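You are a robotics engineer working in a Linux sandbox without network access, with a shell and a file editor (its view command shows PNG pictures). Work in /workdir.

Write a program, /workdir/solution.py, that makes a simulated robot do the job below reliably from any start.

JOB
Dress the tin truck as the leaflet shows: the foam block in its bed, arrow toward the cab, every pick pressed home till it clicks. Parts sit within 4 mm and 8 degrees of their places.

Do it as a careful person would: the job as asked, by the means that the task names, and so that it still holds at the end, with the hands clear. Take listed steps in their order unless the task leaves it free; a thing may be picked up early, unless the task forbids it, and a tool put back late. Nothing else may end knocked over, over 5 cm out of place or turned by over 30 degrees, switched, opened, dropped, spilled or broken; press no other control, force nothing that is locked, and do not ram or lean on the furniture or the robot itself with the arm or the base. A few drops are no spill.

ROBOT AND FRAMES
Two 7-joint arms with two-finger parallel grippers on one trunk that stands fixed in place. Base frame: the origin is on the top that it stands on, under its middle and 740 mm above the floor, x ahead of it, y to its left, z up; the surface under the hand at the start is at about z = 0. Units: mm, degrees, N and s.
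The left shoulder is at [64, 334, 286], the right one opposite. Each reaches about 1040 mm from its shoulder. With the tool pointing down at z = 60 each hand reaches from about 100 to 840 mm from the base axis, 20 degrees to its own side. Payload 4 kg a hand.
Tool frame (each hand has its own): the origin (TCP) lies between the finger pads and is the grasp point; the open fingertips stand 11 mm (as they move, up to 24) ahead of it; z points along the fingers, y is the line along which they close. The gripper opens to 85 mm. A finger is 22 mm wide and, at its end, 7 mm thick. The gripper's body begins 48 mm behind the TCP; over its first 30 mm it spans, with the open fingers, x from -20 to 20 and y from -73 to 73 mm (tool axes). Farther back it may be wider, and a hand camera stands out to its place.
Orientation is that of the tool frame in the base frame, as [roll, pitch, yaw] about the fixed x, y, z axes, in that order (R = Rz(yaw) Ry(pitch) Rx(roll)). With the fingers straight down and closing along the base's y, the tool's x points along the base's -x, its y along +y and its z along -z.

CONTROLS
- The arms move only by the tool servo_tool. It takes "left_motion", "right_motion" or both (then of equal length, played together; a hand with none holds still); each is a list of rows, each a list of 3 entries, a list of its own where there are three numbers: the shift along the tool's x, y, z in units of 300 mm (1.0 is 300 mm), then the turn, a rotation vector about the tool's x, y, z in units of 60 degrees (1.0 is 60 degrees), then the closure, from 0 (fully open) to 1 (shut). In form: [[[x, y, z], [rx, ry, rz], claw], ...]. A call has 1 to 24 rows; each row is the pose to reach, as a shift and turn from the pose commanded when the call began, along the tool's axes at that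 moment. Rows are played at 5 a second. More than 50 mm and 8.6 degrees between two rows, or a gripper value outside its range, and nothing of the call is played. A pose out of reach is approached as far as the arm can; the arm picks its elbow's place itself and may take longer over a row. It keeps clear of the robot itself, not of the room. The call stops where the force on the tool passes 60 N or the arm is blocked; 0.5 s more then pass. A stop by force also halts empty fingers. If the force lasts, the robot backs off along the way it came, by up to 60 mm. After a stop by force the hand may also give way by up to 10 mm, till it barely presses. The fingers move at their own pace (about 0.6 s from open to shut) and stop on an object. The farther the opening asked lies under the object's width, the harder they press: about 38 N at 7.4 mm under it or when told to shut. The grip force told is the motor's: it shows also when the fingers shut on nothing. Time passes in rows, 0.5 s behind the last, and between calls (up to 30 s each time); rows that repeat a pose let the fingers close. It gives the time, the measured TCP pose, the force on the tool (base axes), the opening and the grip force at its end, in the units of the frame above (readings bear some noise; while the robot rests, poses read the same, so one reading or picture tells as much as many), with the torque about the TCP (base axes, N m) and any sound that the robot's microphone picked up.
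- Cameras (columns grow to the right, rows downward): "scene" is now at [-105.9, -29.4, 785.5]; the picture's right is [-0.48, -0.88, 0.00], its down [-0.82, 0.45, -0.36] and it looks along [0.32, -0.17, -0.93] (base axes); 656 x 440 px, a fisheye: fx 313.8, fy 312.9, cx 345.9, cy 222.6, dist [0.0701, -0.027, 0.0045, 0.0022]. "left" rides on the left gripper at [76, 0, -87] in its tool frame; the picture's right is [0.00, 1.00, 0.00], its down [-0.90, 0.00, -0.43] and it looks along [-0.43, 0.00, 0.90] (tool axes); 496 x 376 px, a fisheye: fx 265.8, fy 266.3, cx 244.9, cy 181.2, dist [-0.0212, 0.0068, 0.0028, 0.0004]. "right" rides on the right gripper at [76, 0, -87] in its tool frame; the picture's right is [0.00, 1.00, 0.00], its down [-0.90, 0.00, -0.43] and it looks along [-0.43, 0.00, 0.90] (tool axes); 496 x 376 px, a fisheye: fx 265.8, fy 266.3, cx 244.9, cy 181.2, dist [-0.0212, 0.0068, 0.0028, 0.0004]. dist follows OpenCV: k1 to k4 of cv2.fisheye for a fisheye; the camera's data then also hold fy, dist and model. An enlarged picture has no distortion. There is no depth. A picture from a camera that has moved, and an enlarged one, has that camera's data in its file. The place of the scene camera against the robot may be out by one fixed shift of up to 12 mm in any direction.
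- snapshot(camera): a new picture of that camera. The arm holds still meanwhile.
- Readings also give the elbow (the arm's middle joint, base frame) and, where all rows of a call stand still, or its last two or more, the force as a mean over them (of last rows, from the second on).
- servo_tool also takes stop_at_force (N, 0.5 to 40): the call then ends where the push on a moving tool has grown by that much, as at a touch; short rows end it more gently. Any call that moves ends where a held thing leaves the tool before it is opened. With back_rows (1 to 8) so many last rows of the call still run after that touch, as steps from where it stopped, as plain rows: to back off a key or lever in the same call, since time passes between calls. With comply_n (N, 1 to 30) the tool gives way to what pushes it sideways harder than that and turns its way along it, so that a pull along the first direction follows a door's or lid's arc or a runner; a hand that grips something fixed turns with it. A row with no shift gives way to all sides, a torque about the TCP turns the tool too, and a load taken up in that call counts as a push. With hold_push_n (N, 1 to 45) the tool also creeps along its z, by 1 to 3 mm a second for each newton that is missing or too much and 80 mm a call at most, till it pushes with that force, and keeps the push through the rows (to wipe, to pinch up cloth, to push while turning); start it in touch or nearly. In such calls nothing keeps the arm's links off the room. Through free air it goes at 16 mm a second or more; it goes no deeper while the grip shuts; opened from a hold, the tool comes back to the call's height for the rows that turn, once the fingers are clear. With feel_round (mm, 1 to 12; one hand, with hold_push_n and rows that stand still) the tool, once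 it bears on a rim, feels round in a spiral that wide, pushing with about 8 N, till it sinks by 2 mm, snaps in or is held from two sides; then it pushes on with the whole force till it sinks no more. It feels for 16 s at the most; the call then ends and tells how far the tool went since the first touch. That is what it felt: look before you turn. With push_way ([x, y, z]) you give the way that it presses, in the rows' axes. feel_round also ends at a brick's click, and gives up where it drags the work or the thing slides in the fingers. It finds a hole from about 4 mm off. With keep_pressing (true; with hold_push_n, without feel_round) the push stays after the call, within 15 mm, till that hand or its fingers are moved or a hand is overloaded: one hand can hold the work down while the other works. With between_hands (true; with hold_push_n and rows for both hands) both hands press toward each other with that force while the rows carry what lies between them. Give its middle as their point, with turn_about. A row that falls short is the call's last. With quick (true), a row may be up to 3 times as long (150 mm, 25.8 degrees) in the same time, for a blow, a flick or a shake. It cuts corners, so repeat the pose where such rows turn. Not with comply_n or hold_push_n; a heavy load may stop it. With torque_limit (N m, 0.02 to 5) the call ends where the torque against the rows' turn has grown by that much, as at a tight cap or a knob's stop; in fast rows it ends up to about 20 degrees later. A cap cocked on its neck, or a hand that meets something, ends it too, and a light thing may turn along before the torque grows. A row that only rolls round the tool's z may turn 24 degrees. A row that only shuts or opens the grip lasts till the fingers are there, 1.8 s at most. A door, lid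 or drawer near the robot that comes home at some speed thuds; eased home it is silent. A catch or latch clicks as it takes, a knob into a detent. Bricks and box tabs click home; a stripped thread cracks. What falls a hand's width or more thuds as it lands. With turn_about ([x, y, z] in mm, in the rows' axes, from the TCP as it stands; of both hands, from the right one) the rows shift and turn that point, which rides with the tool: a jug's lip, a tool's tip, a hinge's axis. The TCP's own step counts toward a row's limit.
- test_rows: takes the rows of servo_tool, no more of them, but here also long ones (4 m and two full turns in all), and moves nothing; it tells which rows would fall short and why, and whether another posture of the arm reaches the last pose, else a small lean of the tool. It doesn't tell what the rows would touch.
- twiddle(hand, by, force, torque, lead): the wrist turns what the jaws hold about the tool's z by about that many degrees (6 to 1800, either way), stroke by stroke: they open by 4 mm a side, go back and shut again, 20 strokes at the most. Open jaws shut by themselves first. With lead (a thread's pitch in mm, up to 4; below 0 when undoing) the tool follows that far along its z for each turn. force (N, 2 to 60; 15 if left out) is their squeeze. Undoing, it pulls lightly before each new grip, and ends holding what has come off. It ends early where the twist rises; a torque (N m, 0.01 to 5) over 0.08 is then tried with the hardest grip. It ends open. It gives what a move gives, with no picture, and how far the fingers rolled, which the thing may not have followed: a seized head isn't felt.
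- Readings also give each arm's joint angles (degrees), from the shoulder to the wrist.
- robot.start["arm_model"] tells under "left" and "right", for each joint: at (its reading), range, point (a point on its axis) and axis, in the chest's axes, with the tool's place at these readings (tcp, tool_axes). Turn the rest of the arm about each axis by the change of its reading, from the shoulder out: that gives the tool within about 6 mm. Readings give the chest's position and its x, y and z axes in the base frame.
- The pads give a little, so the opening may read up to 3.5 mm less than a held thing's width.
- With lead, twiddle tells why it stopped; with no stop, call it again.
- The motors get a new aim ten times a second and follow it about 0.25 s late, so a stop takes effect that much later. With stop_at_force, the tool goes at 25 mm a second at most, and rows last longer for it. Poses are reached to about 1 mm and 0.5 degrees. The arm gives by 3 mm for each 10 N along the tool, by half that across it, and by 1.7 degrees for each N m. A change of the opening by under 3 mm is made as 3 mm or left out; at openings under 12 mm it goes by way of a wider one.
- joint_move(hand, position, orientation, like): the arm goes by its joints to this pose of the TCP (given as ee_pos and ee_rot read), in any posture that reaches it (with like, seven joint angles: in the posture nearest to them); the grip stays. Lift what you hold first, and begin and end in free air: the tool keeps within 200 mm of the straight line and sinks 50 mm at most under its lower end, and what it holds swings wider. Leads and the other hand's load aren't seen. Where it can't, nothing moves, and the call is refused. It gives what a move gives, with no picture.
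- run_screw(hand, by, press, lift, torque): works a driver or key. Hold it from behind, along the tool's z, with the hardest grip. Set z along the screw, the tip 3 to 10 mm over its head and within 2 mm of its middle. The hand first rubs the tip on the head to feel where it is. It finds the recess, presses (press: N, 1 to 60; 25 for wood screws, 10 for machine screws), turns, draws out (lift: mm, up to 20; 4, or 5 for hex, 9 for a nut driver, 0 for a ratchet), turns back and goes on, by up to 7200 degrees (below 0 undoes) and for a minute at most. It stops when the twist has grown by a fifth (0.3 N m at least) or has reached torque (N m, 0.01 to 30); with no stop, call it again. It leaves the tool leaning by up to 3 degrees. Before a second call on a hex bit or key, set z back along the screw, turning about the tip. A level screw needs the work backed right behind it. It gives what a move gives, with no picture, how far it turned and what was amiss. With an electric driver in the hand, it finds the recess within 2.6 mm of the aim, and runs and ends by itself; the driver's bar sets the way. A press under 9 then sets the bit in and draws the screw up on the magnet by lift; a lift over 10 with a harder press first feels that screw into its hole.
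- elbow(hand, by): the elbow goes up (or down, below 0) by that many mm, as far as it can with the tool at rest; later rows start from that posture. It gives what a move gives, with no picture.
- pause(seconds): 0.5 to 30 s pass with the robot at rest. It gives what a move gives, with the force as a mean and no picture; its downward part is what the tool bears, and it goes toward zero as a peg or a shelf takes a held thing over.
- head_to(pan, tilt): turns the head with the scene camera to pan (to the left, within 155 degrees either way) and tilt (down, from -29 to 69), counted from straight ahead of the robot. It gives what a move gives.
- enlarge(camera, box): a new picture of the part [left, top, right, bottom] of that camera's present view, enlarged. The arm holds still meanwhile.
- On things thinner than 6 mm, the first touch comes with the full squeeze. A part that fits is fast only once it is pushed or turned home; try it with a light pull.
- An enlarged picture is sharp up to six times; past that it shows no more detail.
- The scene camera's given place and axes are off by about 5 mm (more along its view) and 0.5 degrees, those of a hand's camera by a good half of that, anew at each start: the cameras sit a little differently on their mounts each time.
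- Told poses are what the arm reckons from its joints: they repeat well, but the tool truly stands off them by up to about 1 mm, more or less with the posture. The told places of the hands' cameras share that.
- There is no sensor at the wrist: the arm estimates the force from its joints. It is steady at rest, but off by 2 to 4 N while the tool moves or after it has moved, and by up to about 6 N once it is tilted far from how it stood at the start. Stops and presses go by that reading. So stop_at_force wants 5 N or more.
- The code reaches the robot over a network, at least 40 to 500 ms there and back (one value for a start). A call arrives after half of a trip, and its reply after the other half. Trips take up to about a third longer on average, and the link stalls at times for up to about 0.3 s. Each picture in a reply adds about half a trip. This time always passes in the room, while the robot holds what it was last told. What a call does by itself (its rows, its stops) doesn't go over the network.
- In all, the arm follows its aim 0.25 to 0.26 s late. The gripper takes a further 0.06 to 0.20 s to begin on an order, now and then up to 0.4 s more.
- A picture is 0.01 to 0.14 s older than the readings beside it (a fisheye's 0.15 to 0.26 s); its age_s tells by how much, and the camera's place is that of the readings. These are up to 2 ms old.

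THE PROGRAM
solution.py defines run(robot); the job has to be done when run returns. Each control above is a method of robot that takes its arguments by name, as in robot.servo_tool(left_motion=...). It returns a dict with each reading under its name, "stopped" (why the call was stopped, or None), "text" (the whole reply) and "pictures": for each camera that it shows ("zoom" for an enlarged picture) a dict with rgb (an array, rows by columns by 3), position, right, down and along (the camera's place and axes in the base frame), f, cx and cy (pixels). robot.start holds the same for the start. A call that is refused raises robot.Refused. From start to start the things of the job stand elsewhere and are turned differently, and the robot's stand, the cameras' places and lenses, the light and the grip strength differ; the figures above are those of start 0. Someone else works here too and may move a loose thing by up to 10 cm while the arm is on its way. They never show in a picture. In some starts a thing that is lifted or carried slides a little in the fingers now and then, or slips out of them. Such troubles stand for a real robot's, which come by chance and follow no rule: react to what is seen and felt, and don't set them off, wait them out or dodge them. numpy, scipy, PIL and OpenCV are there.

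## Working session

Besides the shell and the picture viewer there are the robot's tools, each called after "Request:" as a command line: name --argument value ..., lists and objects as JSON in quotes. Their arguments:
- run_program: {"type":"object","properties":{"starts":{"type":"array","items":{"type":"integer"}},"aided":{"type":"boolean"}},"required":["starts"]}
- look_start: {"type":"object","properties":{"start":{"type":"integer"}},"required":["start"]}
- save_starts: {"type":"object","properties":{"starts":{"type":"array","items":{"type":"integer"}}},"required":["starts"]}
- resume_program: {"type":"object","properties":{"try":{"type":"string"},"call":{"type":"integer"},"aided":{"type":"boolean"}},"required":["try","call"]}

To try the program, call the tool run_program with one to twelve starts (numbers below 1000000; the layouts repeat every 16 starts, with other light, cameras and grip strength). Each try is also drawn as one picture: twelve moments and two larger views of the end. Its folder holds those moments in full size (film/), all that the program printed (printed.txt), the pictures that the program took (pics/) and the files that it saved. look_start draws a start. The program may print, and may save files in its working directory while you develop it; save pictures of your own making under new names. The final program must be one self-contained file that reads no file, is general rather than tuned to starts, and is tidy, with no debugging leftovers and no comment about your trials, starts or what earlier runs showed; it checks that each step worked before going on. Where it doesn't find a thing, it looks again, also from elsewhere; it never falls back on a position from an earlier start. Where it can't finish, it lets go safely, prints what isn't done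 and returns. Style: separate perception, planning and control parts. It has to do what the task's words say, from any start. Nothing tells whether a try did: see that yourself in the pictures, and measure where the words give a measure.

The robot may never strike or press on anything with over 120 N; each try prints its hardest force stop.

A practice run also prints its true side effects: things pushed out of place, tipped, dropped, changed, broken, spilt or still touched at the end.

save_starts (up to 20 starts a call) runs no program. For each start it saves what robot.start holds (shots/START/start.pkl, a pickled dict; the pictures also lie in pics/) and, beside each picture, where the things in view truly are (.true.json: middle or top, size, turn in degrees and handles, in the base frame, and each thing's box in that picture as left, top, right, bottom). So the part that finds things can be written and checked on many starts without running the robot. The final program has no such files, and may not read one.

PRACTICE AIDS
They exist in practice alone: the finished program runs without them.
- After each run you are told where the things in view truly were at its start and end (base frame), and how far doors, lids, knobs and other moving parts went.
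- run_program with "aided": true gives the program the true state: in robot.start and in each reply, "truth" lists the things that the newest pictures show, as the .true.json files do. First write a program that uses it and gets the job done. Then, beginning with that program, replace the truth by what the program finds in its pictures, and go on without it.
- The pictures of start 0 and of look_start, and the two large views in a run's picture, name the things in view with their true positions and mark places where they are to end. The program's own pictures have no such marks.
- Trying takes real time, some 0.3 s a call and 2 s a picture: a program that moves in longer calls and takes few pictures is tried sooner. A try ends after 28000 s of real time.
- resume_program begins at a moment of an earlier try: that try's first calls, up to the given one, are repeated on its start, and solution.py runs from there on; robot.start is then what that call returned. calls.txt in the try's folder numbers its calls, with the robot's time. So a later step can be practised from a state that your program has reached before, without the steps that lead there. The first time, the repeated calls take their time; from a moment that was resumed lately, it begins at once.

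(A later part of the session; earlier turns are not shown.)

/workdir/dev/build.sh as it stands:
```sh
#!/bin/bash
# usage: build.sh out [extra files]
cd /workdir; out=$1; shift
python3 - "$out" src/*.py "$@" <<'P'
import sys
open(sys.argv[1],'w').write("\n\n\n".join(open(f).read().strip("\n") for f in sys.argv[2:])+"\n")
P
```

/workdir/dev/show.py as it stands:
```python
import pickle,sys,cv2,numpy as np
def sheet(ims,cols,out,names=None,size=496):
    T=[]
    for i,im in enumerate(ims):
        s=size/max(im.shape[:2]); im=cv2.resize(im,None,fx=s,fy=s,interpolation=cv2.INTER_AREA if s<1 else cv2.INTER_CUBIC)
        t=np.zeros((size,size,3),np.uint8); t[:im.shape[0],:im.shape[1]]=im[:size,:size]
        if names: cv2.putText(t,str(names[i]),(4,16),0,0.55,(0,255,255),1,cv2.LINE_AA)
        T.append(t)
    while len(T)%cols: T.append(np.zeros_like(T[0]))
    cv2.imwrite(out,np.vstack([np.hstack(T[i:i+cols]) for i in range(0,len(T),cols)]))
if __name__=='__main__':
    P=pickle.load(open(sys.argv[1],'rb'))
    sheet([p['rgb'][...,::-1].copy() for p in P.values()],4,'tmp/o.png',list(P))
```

Request:
run_program --starts '[22,25,26,30]' --aided true

```text
start 22: the program ran to its end; ended at 43 s after 33 calls; force stops 0; side effects: none; picture: runs/012_start22/film.png
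truly, at the start (base frame, mm): bare tin truck middle [345.0, -102.0, 124.0], turned 91.0 degrees; floral foam block middle [529.0, -515.0, 56.0], turned -67.0 degrees; orange blossom pick middle [509.0, -359.0, 23.0], turned -70.0 degrees; orange blossom pick middle [584.0, -104.0, 23.0], turned 88.0 degrees; purple blossom pick middle [221.0, -550.0, 23.0], turned 179.0 degrees; purple blossom pick middle [586.0, -248.0, 23.0], turned 56.0 degrees; yellow blossom pick middle [492.0, -202.0, 41.0], turned 89.0 degrees; short red leaf pick middle [239.0, -676.0, 6.0], turned 34.0 degrees; short red leaf pick middle [520.0, 241.0, 6.0], turned -39.0 degrees; tall green leaf pick middle [404.0, -643.0, 6.0], turned -14.0 degrees; tall green leaf pick middle [245.0, -423.0, 6.0], turned -48.0 degrees; pink pumpkin pick middle [380.0, -366.0, 27.0], turned -171.0 degrees; cream pumpkin pick middle [607.0, 1.0, 26.0], turned 132.0 degrees; black sign pick middle [308.0, -511.0, 69.0], turned 91.0 degrees; truck leaflet middle [38.0, -626.0, 133.0], turned 90.0 degrees; bare truck front wheels middle [342.0, 30.0, 40.0], turned to -0.0 degrees (shut 0.0, open 360.0)
truly, at the end (base frame, mm): bare tin truck middle [345.0, -102.0, 124.0], turned 91.0 degrees; floral foam block middle [529.0, -515.0, 56.0], turned -67.0 degrees; orange blossom pick middle [509.0, -359.0, 23.0], turned -70.0 degrees; orange blossom pick middle [584.0, -104.0, 23.0], turned 88.0 degrees; purple blossom pick middle [221.0, -550.0, 23.0], turned 179.0 degrees; purple blossom pick middle [586.0, -248.0, 23.0], turned 56.0 degrees; yellow blossom pick middle [492.0, -202.0, 41.0], turned 89.0 degrees; short red leaf pick middle [239.0, -676.0, 6.0], turned 34.0 degrees; short red leaf pick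 middle [520.0, 241.0, 6.0], turned -39.0 degrees; tall green leaf pick middle [404.0, -643.0, 6.0], turned -14.0 degrees; tall green leaf pick middle [245.0, -423.0, 6.0], turned -48.0 degrees; pink pumpkin pick middle [380.0, -366.0, 27.0], turned -171.0 degrees; cream pumpkin pick middle [607.0, 1.0, 26.0], turned 132.0 degrees; black sign pick middle [308.0, -511.0, 69.0], turned 91.0 degrees; bare truck front wheels middle [342.0, 30.0, 40.0], turned to -0.0 degrees (shut 0.0, open 360.0)
truly, parts that move: bare truck front wheels turns from 0 (shut) to 360 (open) degrees: -0 at the start, -0 to -0 on the way, -0 at the end; bare truck rear wheels turns from 0 (shut) to 360 (open) degrees: -0 at the start, -0 to -0 on the way, -0 at the end
left 500 -80 [39. 25.  0. 57. -4. 88. 21.] [39. 25. -0. 56. -4. 88. 21.] sw 0 t 7.1 [1.1 0. ]
left 500 160 [14.  7.  0. 81. -6. 82. 32.] [18.  7.  6. 81. -7. 82. 33.] sw 1 t 3.5 [1.7 0. ]
left 210 150 [ 25.  -5.   0.  93. -10.  98. 124.] [ 22.  -5.  -3.  93. -10.  98. 124.] sw 0 t 4.7 [1.1 0.1]
right 160 -760 [-61.  15.  -0.  71.  12.  93. -88.] [-49.  15.  18.  71.   7.  93. -83.] sw -6 t 2.6 [0.2 0.3]
right 160 -540 [-34. -17.  -0. 102.  11.  94. -85.] [-31. -17.   2. 103.  12.  93. -87.] sw 1 t 3.0 [1.7 0.4]
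right 470 -760 [-40.  26.  -0.  56.   7.  89. -35.] [-38.  26.   5.  56.   4.  89. -33.] sw -3 t 4.1 [1.2 0. ]
right 470 -540 [-17.   7.  -0.  81.   8.  83. -43.] [-20.   7.  -3.  81.   8.  83. -44.] sw 1 t 3.6 [1.6 0. ]
right 500 -310 [ 13.   4.  -0.  84.   8.  83. -44.] [ -2.   5. -17.  84.  10.  83. -45.] sw 2 t 2.6 [2.4 0.4]
right 240 -310 [ 47. -24.  -0. 106.  12.  98. -91.] [ 21. -25. -11. 106.   6.  96. -75.] sw -15 t 5.2 [1.2 0.4]
right 150 -90 [ 97. -14.  -0. 101.  11.  92. -81.] [ 58. -16. -25. 100.   4.  90. -68.] sw -15 t 5.9 [1.3 0. ]

start 25: the program ran to its end; ended at 51 s after 37 calls; force stops 0; side effects: none; picture: runs/012_start25/film.png
truly, at the start (base frame, mm): bare tin truck middle [345.0, -143.0, 124.0], turned 90.0 degrees; floral foam block middle [536.0, -540.0, 56.0], turned 160.0 degrees; orange blossom pick middle [585.0, -76.0, 23.0], turned 169.0 degrees; orange blossom pick middle [578.0, 129.0, 23.0], turned -118.0 degrees; purple blossom pick middle [244.0, -589.0, 23.0], turned -96.0 degrees; purple blossom pick middle [435.0, 203.0, 23.0], turned 116.0 degrees; yellow blossom pick middle [530.0, -398.0, 23.0], turned 107.0 degrees; short red leaf pick middle [476.0, -746.0, 6.0], turned -97.0 degrees; short red leaf pick middle [585.0, 27.0, 6.0], turned -159.0 degrees; tall green leaf pick middle [252.0, -163.0, 6.0], turned -35.0 degrees; tall green leaf pick middle [366.0, -373.0, 89.0], turned 16.0 degrees; pink pumpkin pick middle [295.0, -690.0, 27.0], turned 137.0 degrees; cream pumpkin pick middle [597.0, -167.0, 26.0], turned -51.0 degrees; black sign pick middle [313.0, -504.0, 69.0], turned 92.0 degrees; bare truck front wheels middle [345.0, -10.0, 40.0], turned to 0.0 degrees (shut 0.0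, open 360.0); bare truck rear wheels middle [345.0, -285.0, 40.0], turned to 0.0 degrees (shut 0.0, open 360.0)
truly, at the end (base frame, mm): bare tin truck middle [345.0, -143.0, 124.0], turned 90.0 degrees; floral foam block middle [536.0, -540.0, 56.0], turned 160.0 degrees; orange blossom pick middle [585.0, -76.0, 23.0], turned 169.0 degrees; orange blossom pick middle [578.0, 129.0, 23.0], turned -118.0 degrees; purple blossom pick middle [244.0, -589.0, 23.0], turned -96.0 degrees; purple blossom pick middle [435.0, 203.0, 23.0], turned 116.0 degrees; yellow blossom pick middle [530.0, -398.0, 23.0], turned 107.0 degrees; short red leaf pick middle [476.0, -746.0, 6.0], turned -97.0 degrees; short red leaf pick middle [585.0, 27.0, 6.0], turned -159.0 degrees; tall green leaf pick middle [252.0, -163.0, 6.0], turned -35.0 degrees; tall green leaf pick middle [366.0, -373.0, 89.0], turned 16.0 degrees; pink pumpkin pick middle [295.0, -690.0, 27.0], turned 137.0 degrees; cream pumpkin pick middle [597.0, -167.0, 26.0], turned -51.0 degrees; black sign pick middle [313.0, -504.0, 69.0], turned 92.0 degrees; bare truck front wheels middle [345.0, -10.0, 40.0], turned to 0.0 degrees (shut 0.0, open 360.0); bare truck rear wheels middle [345.0, -285.0, 40.0], turned to 0.0 degrees (shut 0.0, open 360.0)
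truly, parts that move: bare truck front wheels turns from 0 (shut) to 360 (open) degrees: 0 at the start, 0 to 0 on the way, 0 at the end; bare truck rear wheels turns from 0 (shut) to 360 (open) degrees: 0 at the start, 0 to 0 on the way, 0 at the end
left 500 -80 [39. 25.  0. 57. -4. 88. 21.] [ 26.  27. -24.  56.   8.  88.  13.] sw -14 t 6.2 [1.6 0.1]
left 500 160 [18.  6.  0. 83. -2. 80. 12.] [  4.   6. -15.  82.  -1.  80.  11.] sw -3 t 3.4 [1.2 0.1]
left 210 150 [ 25.  -5.   0.  93. -10.  98. 124.] [  5.  -4. -19.  93. -10.  98. 126.] sw 3 t 4.7 [0.7 0.1]
right 160 -760 [-92.  12.  -0.  76. -11.  90.  77.] [ 46. -16. 126.  77.   2.  89.  66.] sw 19 t 8.9 [0.7 0. ]
right 160 -540 [-95. -18.  -0. 103. -11.  93.  79.] [ 62.  20. 172. 104. -14.  96.  93.] sw -8 t 4.7 [0.8 0. ]
right 470 -760 [-50.  24.  -0.  59.  -4.  87.  20.] [108. -26. 145.  60.  12.  87.  12.] sw 20 t 5.6 [0.8 0. ]
right 470 -540 [-36.   6.  -0.  82.  -7.  82.  36.] [102.  -7. 135.  83.  -1.  82.  33.] sw 8 t 3.4 [1.2 0. ]
right 500 -310 [-7.  3. -0. 85. -7. 82. 37.] [113.  -4. 119.  87.  -3.  82.  36.] sw 5 t 2.6 [0.3 0. ]
right 240 -310 [-34. -23.  -0. 106. -12.  98.  93.] [113.  25. 170. 106. -15. 104. 115.] sw -15 t 4.9 [1.8 0.2]
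right 150 -90 [ 42. -11.  -0.  98. -11.  93.  93.] [160.  19. 144. 100. -21. 101. 118.] sw -25 t 5.9 [0.7 0. ]

start 26: the program ran to its end; ended at 33 s after 31 calls; force stops 0; side effects: none; picture: runs/012_start26/film.png
truly, at the start (base frame, mm): bare tin truck middle [345.0, -143.0, 124.0], turned 90.0 degrees; floral foam block middle [536.0, -519.0, 56.0], turned 103.0 degrees; orange blossom pick middle [622.0, -203.0, 23.0], turned -87.0 degrees; orange blossom pick middle [487.0, 202.0, 23.0], turned 99.0 degrees; purple blossom pick middle [189.0, -396.0, 23.0], turned -146.0 degrees; purple blossom pick middle [564.0, -165.0, 23.0], turned 87.0 degrees; yellow blossom pick middle [550.0, -366.0, 23.0], turned -35.0 degrees; short red leaf pick middle [198.0, -716.0, 6.0], turned 143.0 degrees; short red leaf pick middle [447.0, -94.0, 53.0], turned 36.0 degrees; tall green leaf pick middle [364.0, -745.0, 6.0], turned 50.0 degrees; tall green leaf pick middle [442.0, -693.0, 6.0], turned 115.0 degrees; pink pumpkin pick middle [357.0, -413.0, 33.0], turned 85.0 degrees; cream pumpkin pick middle [574.0, -28.0, 27.0], turned -39.0 degrees; black sign pick middle [297.0, -550.0, 69.0], turned 90.0 degrees; square pick rack middle [335.0, -550.0, 17.0], turned 90.0 degrees; long pick rack middle [510.0, -100.0, 17.0], turned 90.0 degrees
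truly, at the end (base frame, mm): bare tin truck middle [345.0, -143.0, 124.0], turned 90.0 degrees; floral foam block middle [536.0, -519.0, 56.0], turned 103.0 degrees; orange blossom pick middle [622.0, -203.0, 23.0], turned -87.0 degrees; orange blossom pick middle [487.0, 202.0, 23.0], turned 99.0 degrees; purple blossom pick middle [189.0, -396.0, 23.0], turned -146.0 degrees; purple blossom pick middle [564.0, -165.0, 23.0], turned 87.0 degrees; yellow blossom pick middle [550.0, -366.0, 23.0], turned -35.0 degrees; short red leaf pick middle [198.0, -716.0, 6.0], turned 143.0 degrees; short red leaf pick middle [447.0, -94.0, 53.0], turned 36.0 degrees; tall green leaf pick middle [364.0, -745.0, 6.0], turned 50.0 degrees; tall green leaf pick middle [442.0, -693.0, 6.0], turned 115.0 degrees; pink pumpkin pick middle [357.0, -413.0, 33.0], turned 85.0 degrees; cream pumpkin pick middle [574.0, -28.0, 27.0], turned -39.0 degrees; black sign pick middle [297.0, -550.0, 69.0], turned 90.0 degrees; bare truck front wheels middle [345.0, -10.0, 40.0], turned to 0.0 degrees (shut 0.0, open 360.0)
truly, parts that move: bare truck rear wheels turns from 0 (shut) to 360 (open) degrees: 0 at the start, 0 to 0 on the way, 0 at the end; bare truck front wheels turns from 0 (shut) to 360 (open) degrees: 0 at the start, 0 to 0 on the way, 0 at the end
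left 500 -80 [39. 25.  0. 57. -4. 88. 21.] [ 30.  26. -17.  56.   4.  88.  16.] sw -10 t 7.9 [1.1 0.2]
left 500 160 [14.  7.  0. 81. -6. 82. 32.] [  5.   7. -10.  81.  -4.  81.  30.] sw -2 t 2.2 [1.1 0.3]
left 210 150 [ 25.  -5.   0.  93. -10.  98. 124.] [  7.  -4. -16.  93. -10.  98. 126.] sw 2 t 3.9 [1.3 0.1]
right 160 -760 [-61.  15.  -0.  71.  12.  93. -88.] [-31.  17.  44.  73.  -1.  92. -76.] sw -17 t 3.8 [1. 0.]
right 160 -540 [-34. -17.  -0. 102.  11.  94. -85.] [ -4. -19.  18. 103.  17.  96. -97.] sw 14 t 2.0 [0.7 0. ]
right 470 -760 [-40.  26.  -0.  56.   7.  89. -35.] [-24.  27.  32.  56. -10.  90. -24.] sw -19 t 2.7 [1.3 0.4]
right 470 -540 [-17.   7.  -0.  81.   8.  83. -43.] [  3.   7.  24.  82.   5.  83. -40.] sw -4 t 2.7 [1.1 0. ]
right 500 -310 [ 13.   4.  -0.  84.   8.  83. -44.] [ 21.   4.   8.  85.   8.  83. -43.] sw -1 t 1.9 [1.4 0.3]
right 240 -310 [ 47. -24.  -0. 106.  12.  98. -91.] [ 34. -25.  -6. 106.   9.  96. -84.] sw -8 t 2.6 [0.8 0.7]
right 150 -90 [ 97. -14.  -0. 101.  11.  92. -81.] [ 55. -16. -26. 100.   3.  90. -66.] sw -16 t 3.4 [2.2 0.4]

start 30: the program ran to its end; ended at 40 s after 35 calls; force stops 0; side effects: none; picture: runs/012_start30/film.png
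truly, at the start (base frame, mm): bare tin truck middle [345.0, -143.0, 124.0], turned 90.0 degrees; floral foam block middle [518.0, -527.0, 56.0], turned -139.0 degrees; orange blossom pick middle [553.0, -363.0, 23.0], turned -8.0 degrees; orange blossom pick middle [515.0, 184.0, 23.0], turned 140.0 degrees; purple blossom pick middle [261.0, -701.0, 23.0], turned -95.0 degrees; purple blossom pick middle [593.0, -161.0, 23.0], turned 4.0 degrees; yellow blossom pick middle [587.0, -7.0, 23.0], turned -78.0 degrees; short red leaf pick middle [461.0, -82.0, 6.0], turned -176.0 degrees; tall green leaf pick middle [297.0, -475.0, 99.0], turned 14.0 degrees; tall green leaf pick middle [217.0, -639.0, 6.0], turned -11.0 degrees; pink pumpkin pick middle [360.0, -696.0, 27.0], turned 3.0 degrees; cream pumpkin pick middle [589.0, -275.0, 26.0], turned 112.0 degrees; black sign pick middle [297.0, -550.0, 69.0], turned 90.0 degrees; bare truck rear wheels middle [345.0, -285.0, 40.0], turned to -0.0 degrees (shut 0.0, open 360.0); bare truck front wheels middle [345.0, -10.0, 40.0], turned to -0.0 degrees (shut 0.0, open 360.0); long pick rack middle [510.0, -100.0, 17.0], turned 90.0 degrees
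truly, at the end (base frame, mm): bare tin truck middle [345.0, -143.0, 124.0], turned 90.0 degrees; floral foam block middle [518.0, -527.0, 56.0], turned -139.0 degrees; orange blossom pick middle [553.0, -363.0, 23.0], turned -8.0 degrees; orange blossom pick middle [515.0, 184.0, 23.0], turned 140.0 degrees; purple blossom pick middle [261.0, -701.0, 23.0], turned -95.0 degrees; purple blossom pick middle [593.0, -161.0, 23.0], turned 4.0 degrees; yellow blossom pick middle [587.0, -7.0, 23.0], turned -78.0 degrees; tall green leaf pick middle [297.0, -475.0, 99.0], turned 14.0 degrees; tall green leaf pick middle [217.0, -639.0, 6.0], turned -11.0 degrees; pink pumpkin pick middle [360.0, -696.0, 27.0], turned 3.0 degrees; cream pumpkin pick middle [589.0, -275.0, 26.0], turned 112.0 degrees; black sign pick middle [297.0, -550.0, 69.0], turned 90.0 degrees; bare truck front wheels middle [345.0, -10.0, 40.0], turned to -0.0 degrees (shut 0.0, open 360.0); bare truck rear wheels middle [345.0, -285.0, 40.0], turned to -0.0 degrees (shut 0.0, open 360.0)
truly, parts that move: bare truck rear wheels turns from 0 (shut) to 360 (open) degrees: -0 at the start, -0 to -0 on the way, -0 at the end; bare truck front wheels turns from 0 (shut) to 360 (open) degrees: -0 at the start, -0 to -0 on the way, -0 at the end
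left 500 -80 [39. 25.  0. 57. -4. 88. 21.] [ 29.  26. -18.  56.   5.  88.  16.] sw -11 t 6.5 [0.3 0.1]
left 500 160 [14.  7.  0. 81. -6. 82. 32.] [  4.   8. -11.  81.  -4.  82.  30.] sw -2 t 2.7 [1.4 0.3]
left 210 150 [ 25.  -5.   0.  93. -10.  98. 124.] [  6.  -4. -17.  93. -10.  98. 126.] sw 2 t 3.8 [0.7 0. ]
right 160 -760 [-92.  12.  -0.  76. -11.  90.  77.] [-122.   16.  -42.   74.    0.   89.   67.] sw 15 t 6.7 [1. 0.]
right 160 -540 [-95. -18.  -0. 103. -11.  93.  79.] [-123.  -20.  -16.  103.  -17.   96.   91.] sw -14 t 3.3 [0.9 0. ]
right 470 -760 [-50.  24.  -0.  59.  -4.  87.  20.] [-67.  26. -31.  58.  11.  88.  10.] sw 18 t 4.7 [1.3 0. ]
right 470 -540 [-36.   6.  -0.  82.  -7.  82.  36.] [-69.   9. -40.  81.   0.  82.  30.] sw 9 t 2.4 [0.6 0. ]
right 500 -310 [-7.  3. -0. 85. -7. 82. 37.] [-53.   7. -53.  84.  -0.  82.  31.] sw 9 t 1.8 [1.4 0. ]
right 240 -310 [-34. -23.  -0. 106. -12.  98.  93.] [-68. -25. -15. 106. -17. 102. 111.] sw -19 t 2.6 [1.  0.3]
right 150 -90 [ 42. -11.  -0.  98. -11.  93.  93.] [-14. -14. -39.  97. -20.  98. 110.] sw -19 t 5.3 [1.  0.5]
```

```bash
cd /workdir; cat runs/012_start22/printed.txt runs/012_start26/printed.txt | cut -c1-150
cat > dev/sv.py <<'E'
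import sys,pickle; sys.path.insert(0,'/workdir/dev')
from show import sheet
P=[p for p in pickle.load(open(sys.argv[1],'rb')) if p['kind']==sys.argv[2]]
sheet([p['rgb'][...,::-1].copy() for p in P],4,'tmp/o.png',list(range(len(P))))
E
python3 dev/sv.py runs/012_start30/s.pkl zoom
```

```text
left 500 -80 [39. 25.  0. 57. -4. 88. 21.] [39. 25. -0. 56. -4. 88. 21.] sw 0 t 7.1 [1.1 0. ]
left 500 160 [14.  7.  0. 81. -6. 82. 32.] [18.  7.  6. 81. -7. 82. 33.] sw 1 t 3.5 [1.7 0. ]
left 210 150 [ 25.  -5.   0.  93. -10.  98. 124.] [ 22.  -5.  -3.  93. -10.  98. 124.] sw 0 t 4.7 [1.1 0.1]
right 160 -760 [-61.  15.  -0.  71.  12.  93. -88.] [-49.  15.  18.  71.   7.  93. -83.] sw -6 t 2.6 [0.2 0.3]
right 160 -540 [-34. -17.  -0. 102.  11.  94. -85.] [-31. -17.   2. 103.  12.  93. -87.] sw 1 t 3.0 [1.7 0.4]
right 470 -760 [-40.  26.  -0.  56.   7.  89. -35.] [-38.  26.   5.  56.   4.  89. -33.] sw -3 t 4.1 [1.2 0. ]
right 470 -540 [-17.   7.  -0.  81.   8.  83. -43.] [-20.   7.  -3.  81.   8.  83. -44.] sw 1 t 3.6 [1.6 0. ]
right 500 -310 [ 13.   4.  -0.  84.   8.  83. -44.] [ -2.   5. -17.  84.  10.  83. -45.] sw 2 t 2.6 [2.4 0.4]
right 240 -310 [ 47. -24.  -0. 106.  12.  98. -91.] [ 21. -25. -11. 106.   6.  96. -75.] sw -15 t 5.2 [1.2 0.4]
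right 150 -90 [ 97. -14.  -0. 101.  11.  92. -81.] [ 58. -16. -25. 100.   4.  90. -68.] sw -15 t 5.9 [1.3 0. ]
left 500 -80 [39. 25.  0. 57. -4. 88. 21.] [ 30.  26. -17.  56.   4.  88.  16.] sw -10 t 7.9 [1.1 0.2]
left 500 160 [14.  7.  0. 81. -6. 82. 32.] [  5.   7. -10.  81.  -4.  81.  30.] sw -2 t 2.2 [1.1 0.3]
left 210 150 [ 25.  -5.   0.  93. -10.  98. 124.] [  7.  -4. -16.  93. -10.  98. 126.] sw 2 t 3.9 [1.3 0.1]
right 160 -760 [-61.  15.  -0.  71.  12.  93. -88.] [-31.  17.  44.  73.  -1.  92. -76.] sw -17 t 3.8 [1. 0.]
right 160 -540 [-34. -17.  -0. 102.  11.  94. -85.] [ -4. -19.  18. 103.  17.  96. -97.] sw 14 t 2.0 [0.7 0. ]
right 470 -760 [-40.  26.  -0.  56.   7.  89. -35.] [-24.  27.  32.  56. -10.  90. -24.] sw -19 t 2.7 [1.3 0.4]
right 470 -540 [-17.   7.  -0.  81.   8.  83. -43.] [  3.   7.  24.  82.   5.  83. -40.] sw -4 t 2.7 [1.1 0. ]
right 500 -310 [ 13.   4.  -0.  84.   8.  83. -44.] [ 21.   4.   8.  85.   8.  83. -43.] sw -1 t 1.9 [1.4 0.3]
right 240 -310 [ 47. -24.  -0. 106.  12.  98. -91.] [ 34. -25.  -6. 106.   9.  96. -84.] sw -8 t 2.6 [0.8 0.7]
right 150 -90 [ 97. -14.  -0. 101.  11.  92. -81.] [ 55. -16. -26. 100.   3.  90. -66.] sw -16 t 3.4 [2.2 0.4]
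```

View /workdir/tmp/o.png

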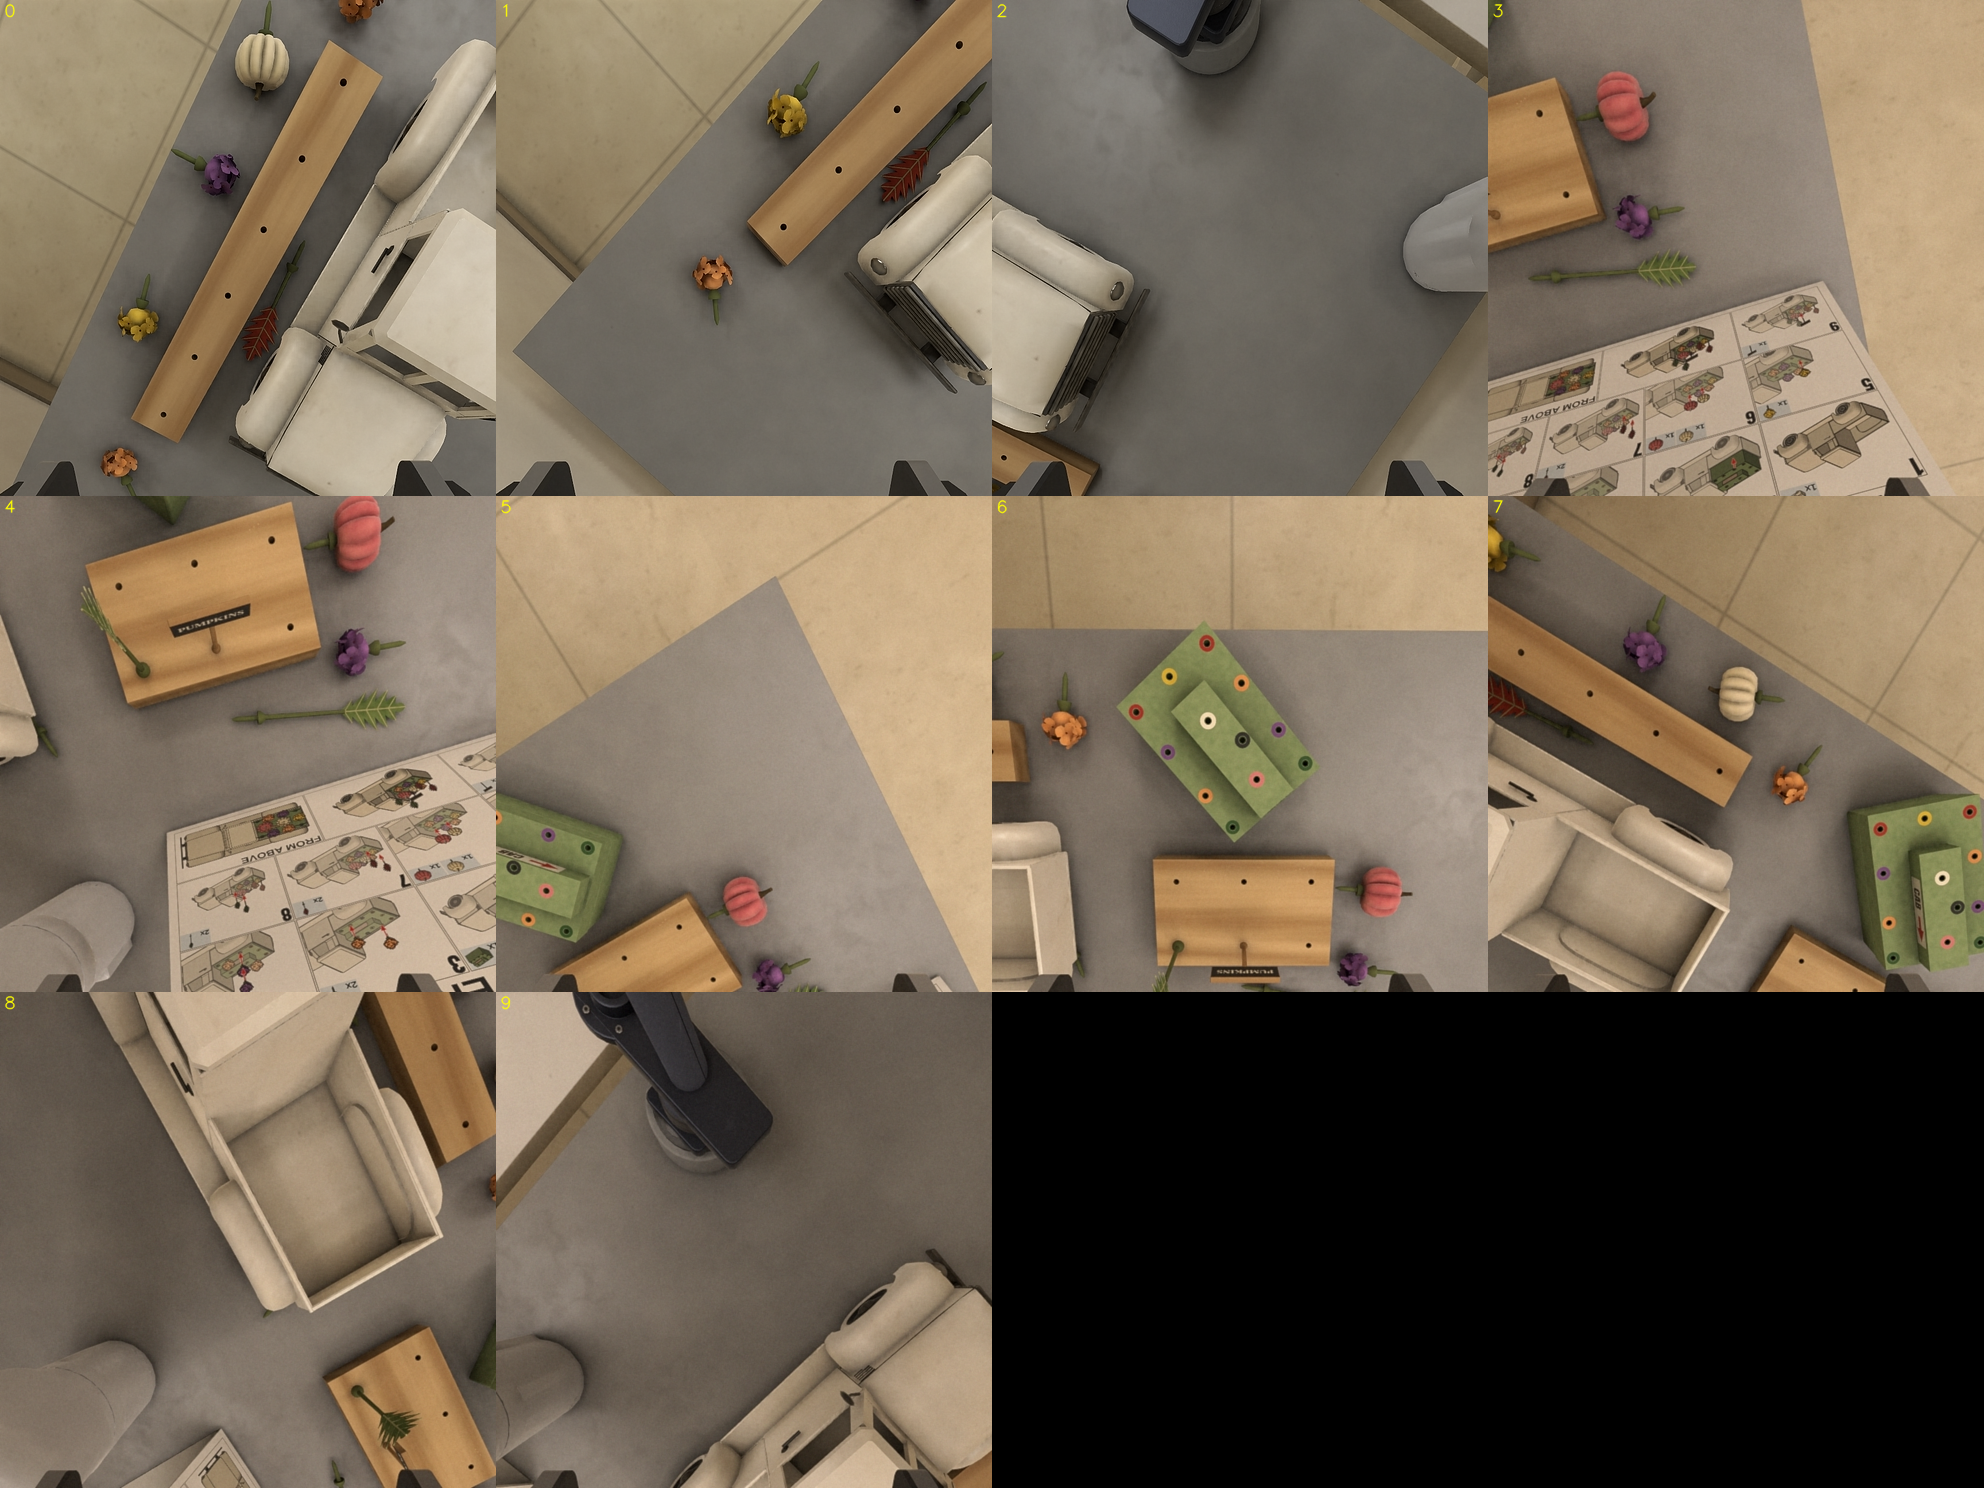

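```bash
cd /workdir; sed -i "s/^        print(hand,x,y.*$//" dev/d1.py; dev/build.sh solution.py dev/d1.py; ls runs/012_start30/pics | head -5; du -sh runs/012_start30; df -h /workdir | tail -1
```

```text
000_left.json
000_left.png
000_right.json
000_right.png
000_scene.json
24M	runs/012_start30
/dev/vda        252G  1.7G   80G   3% /
```

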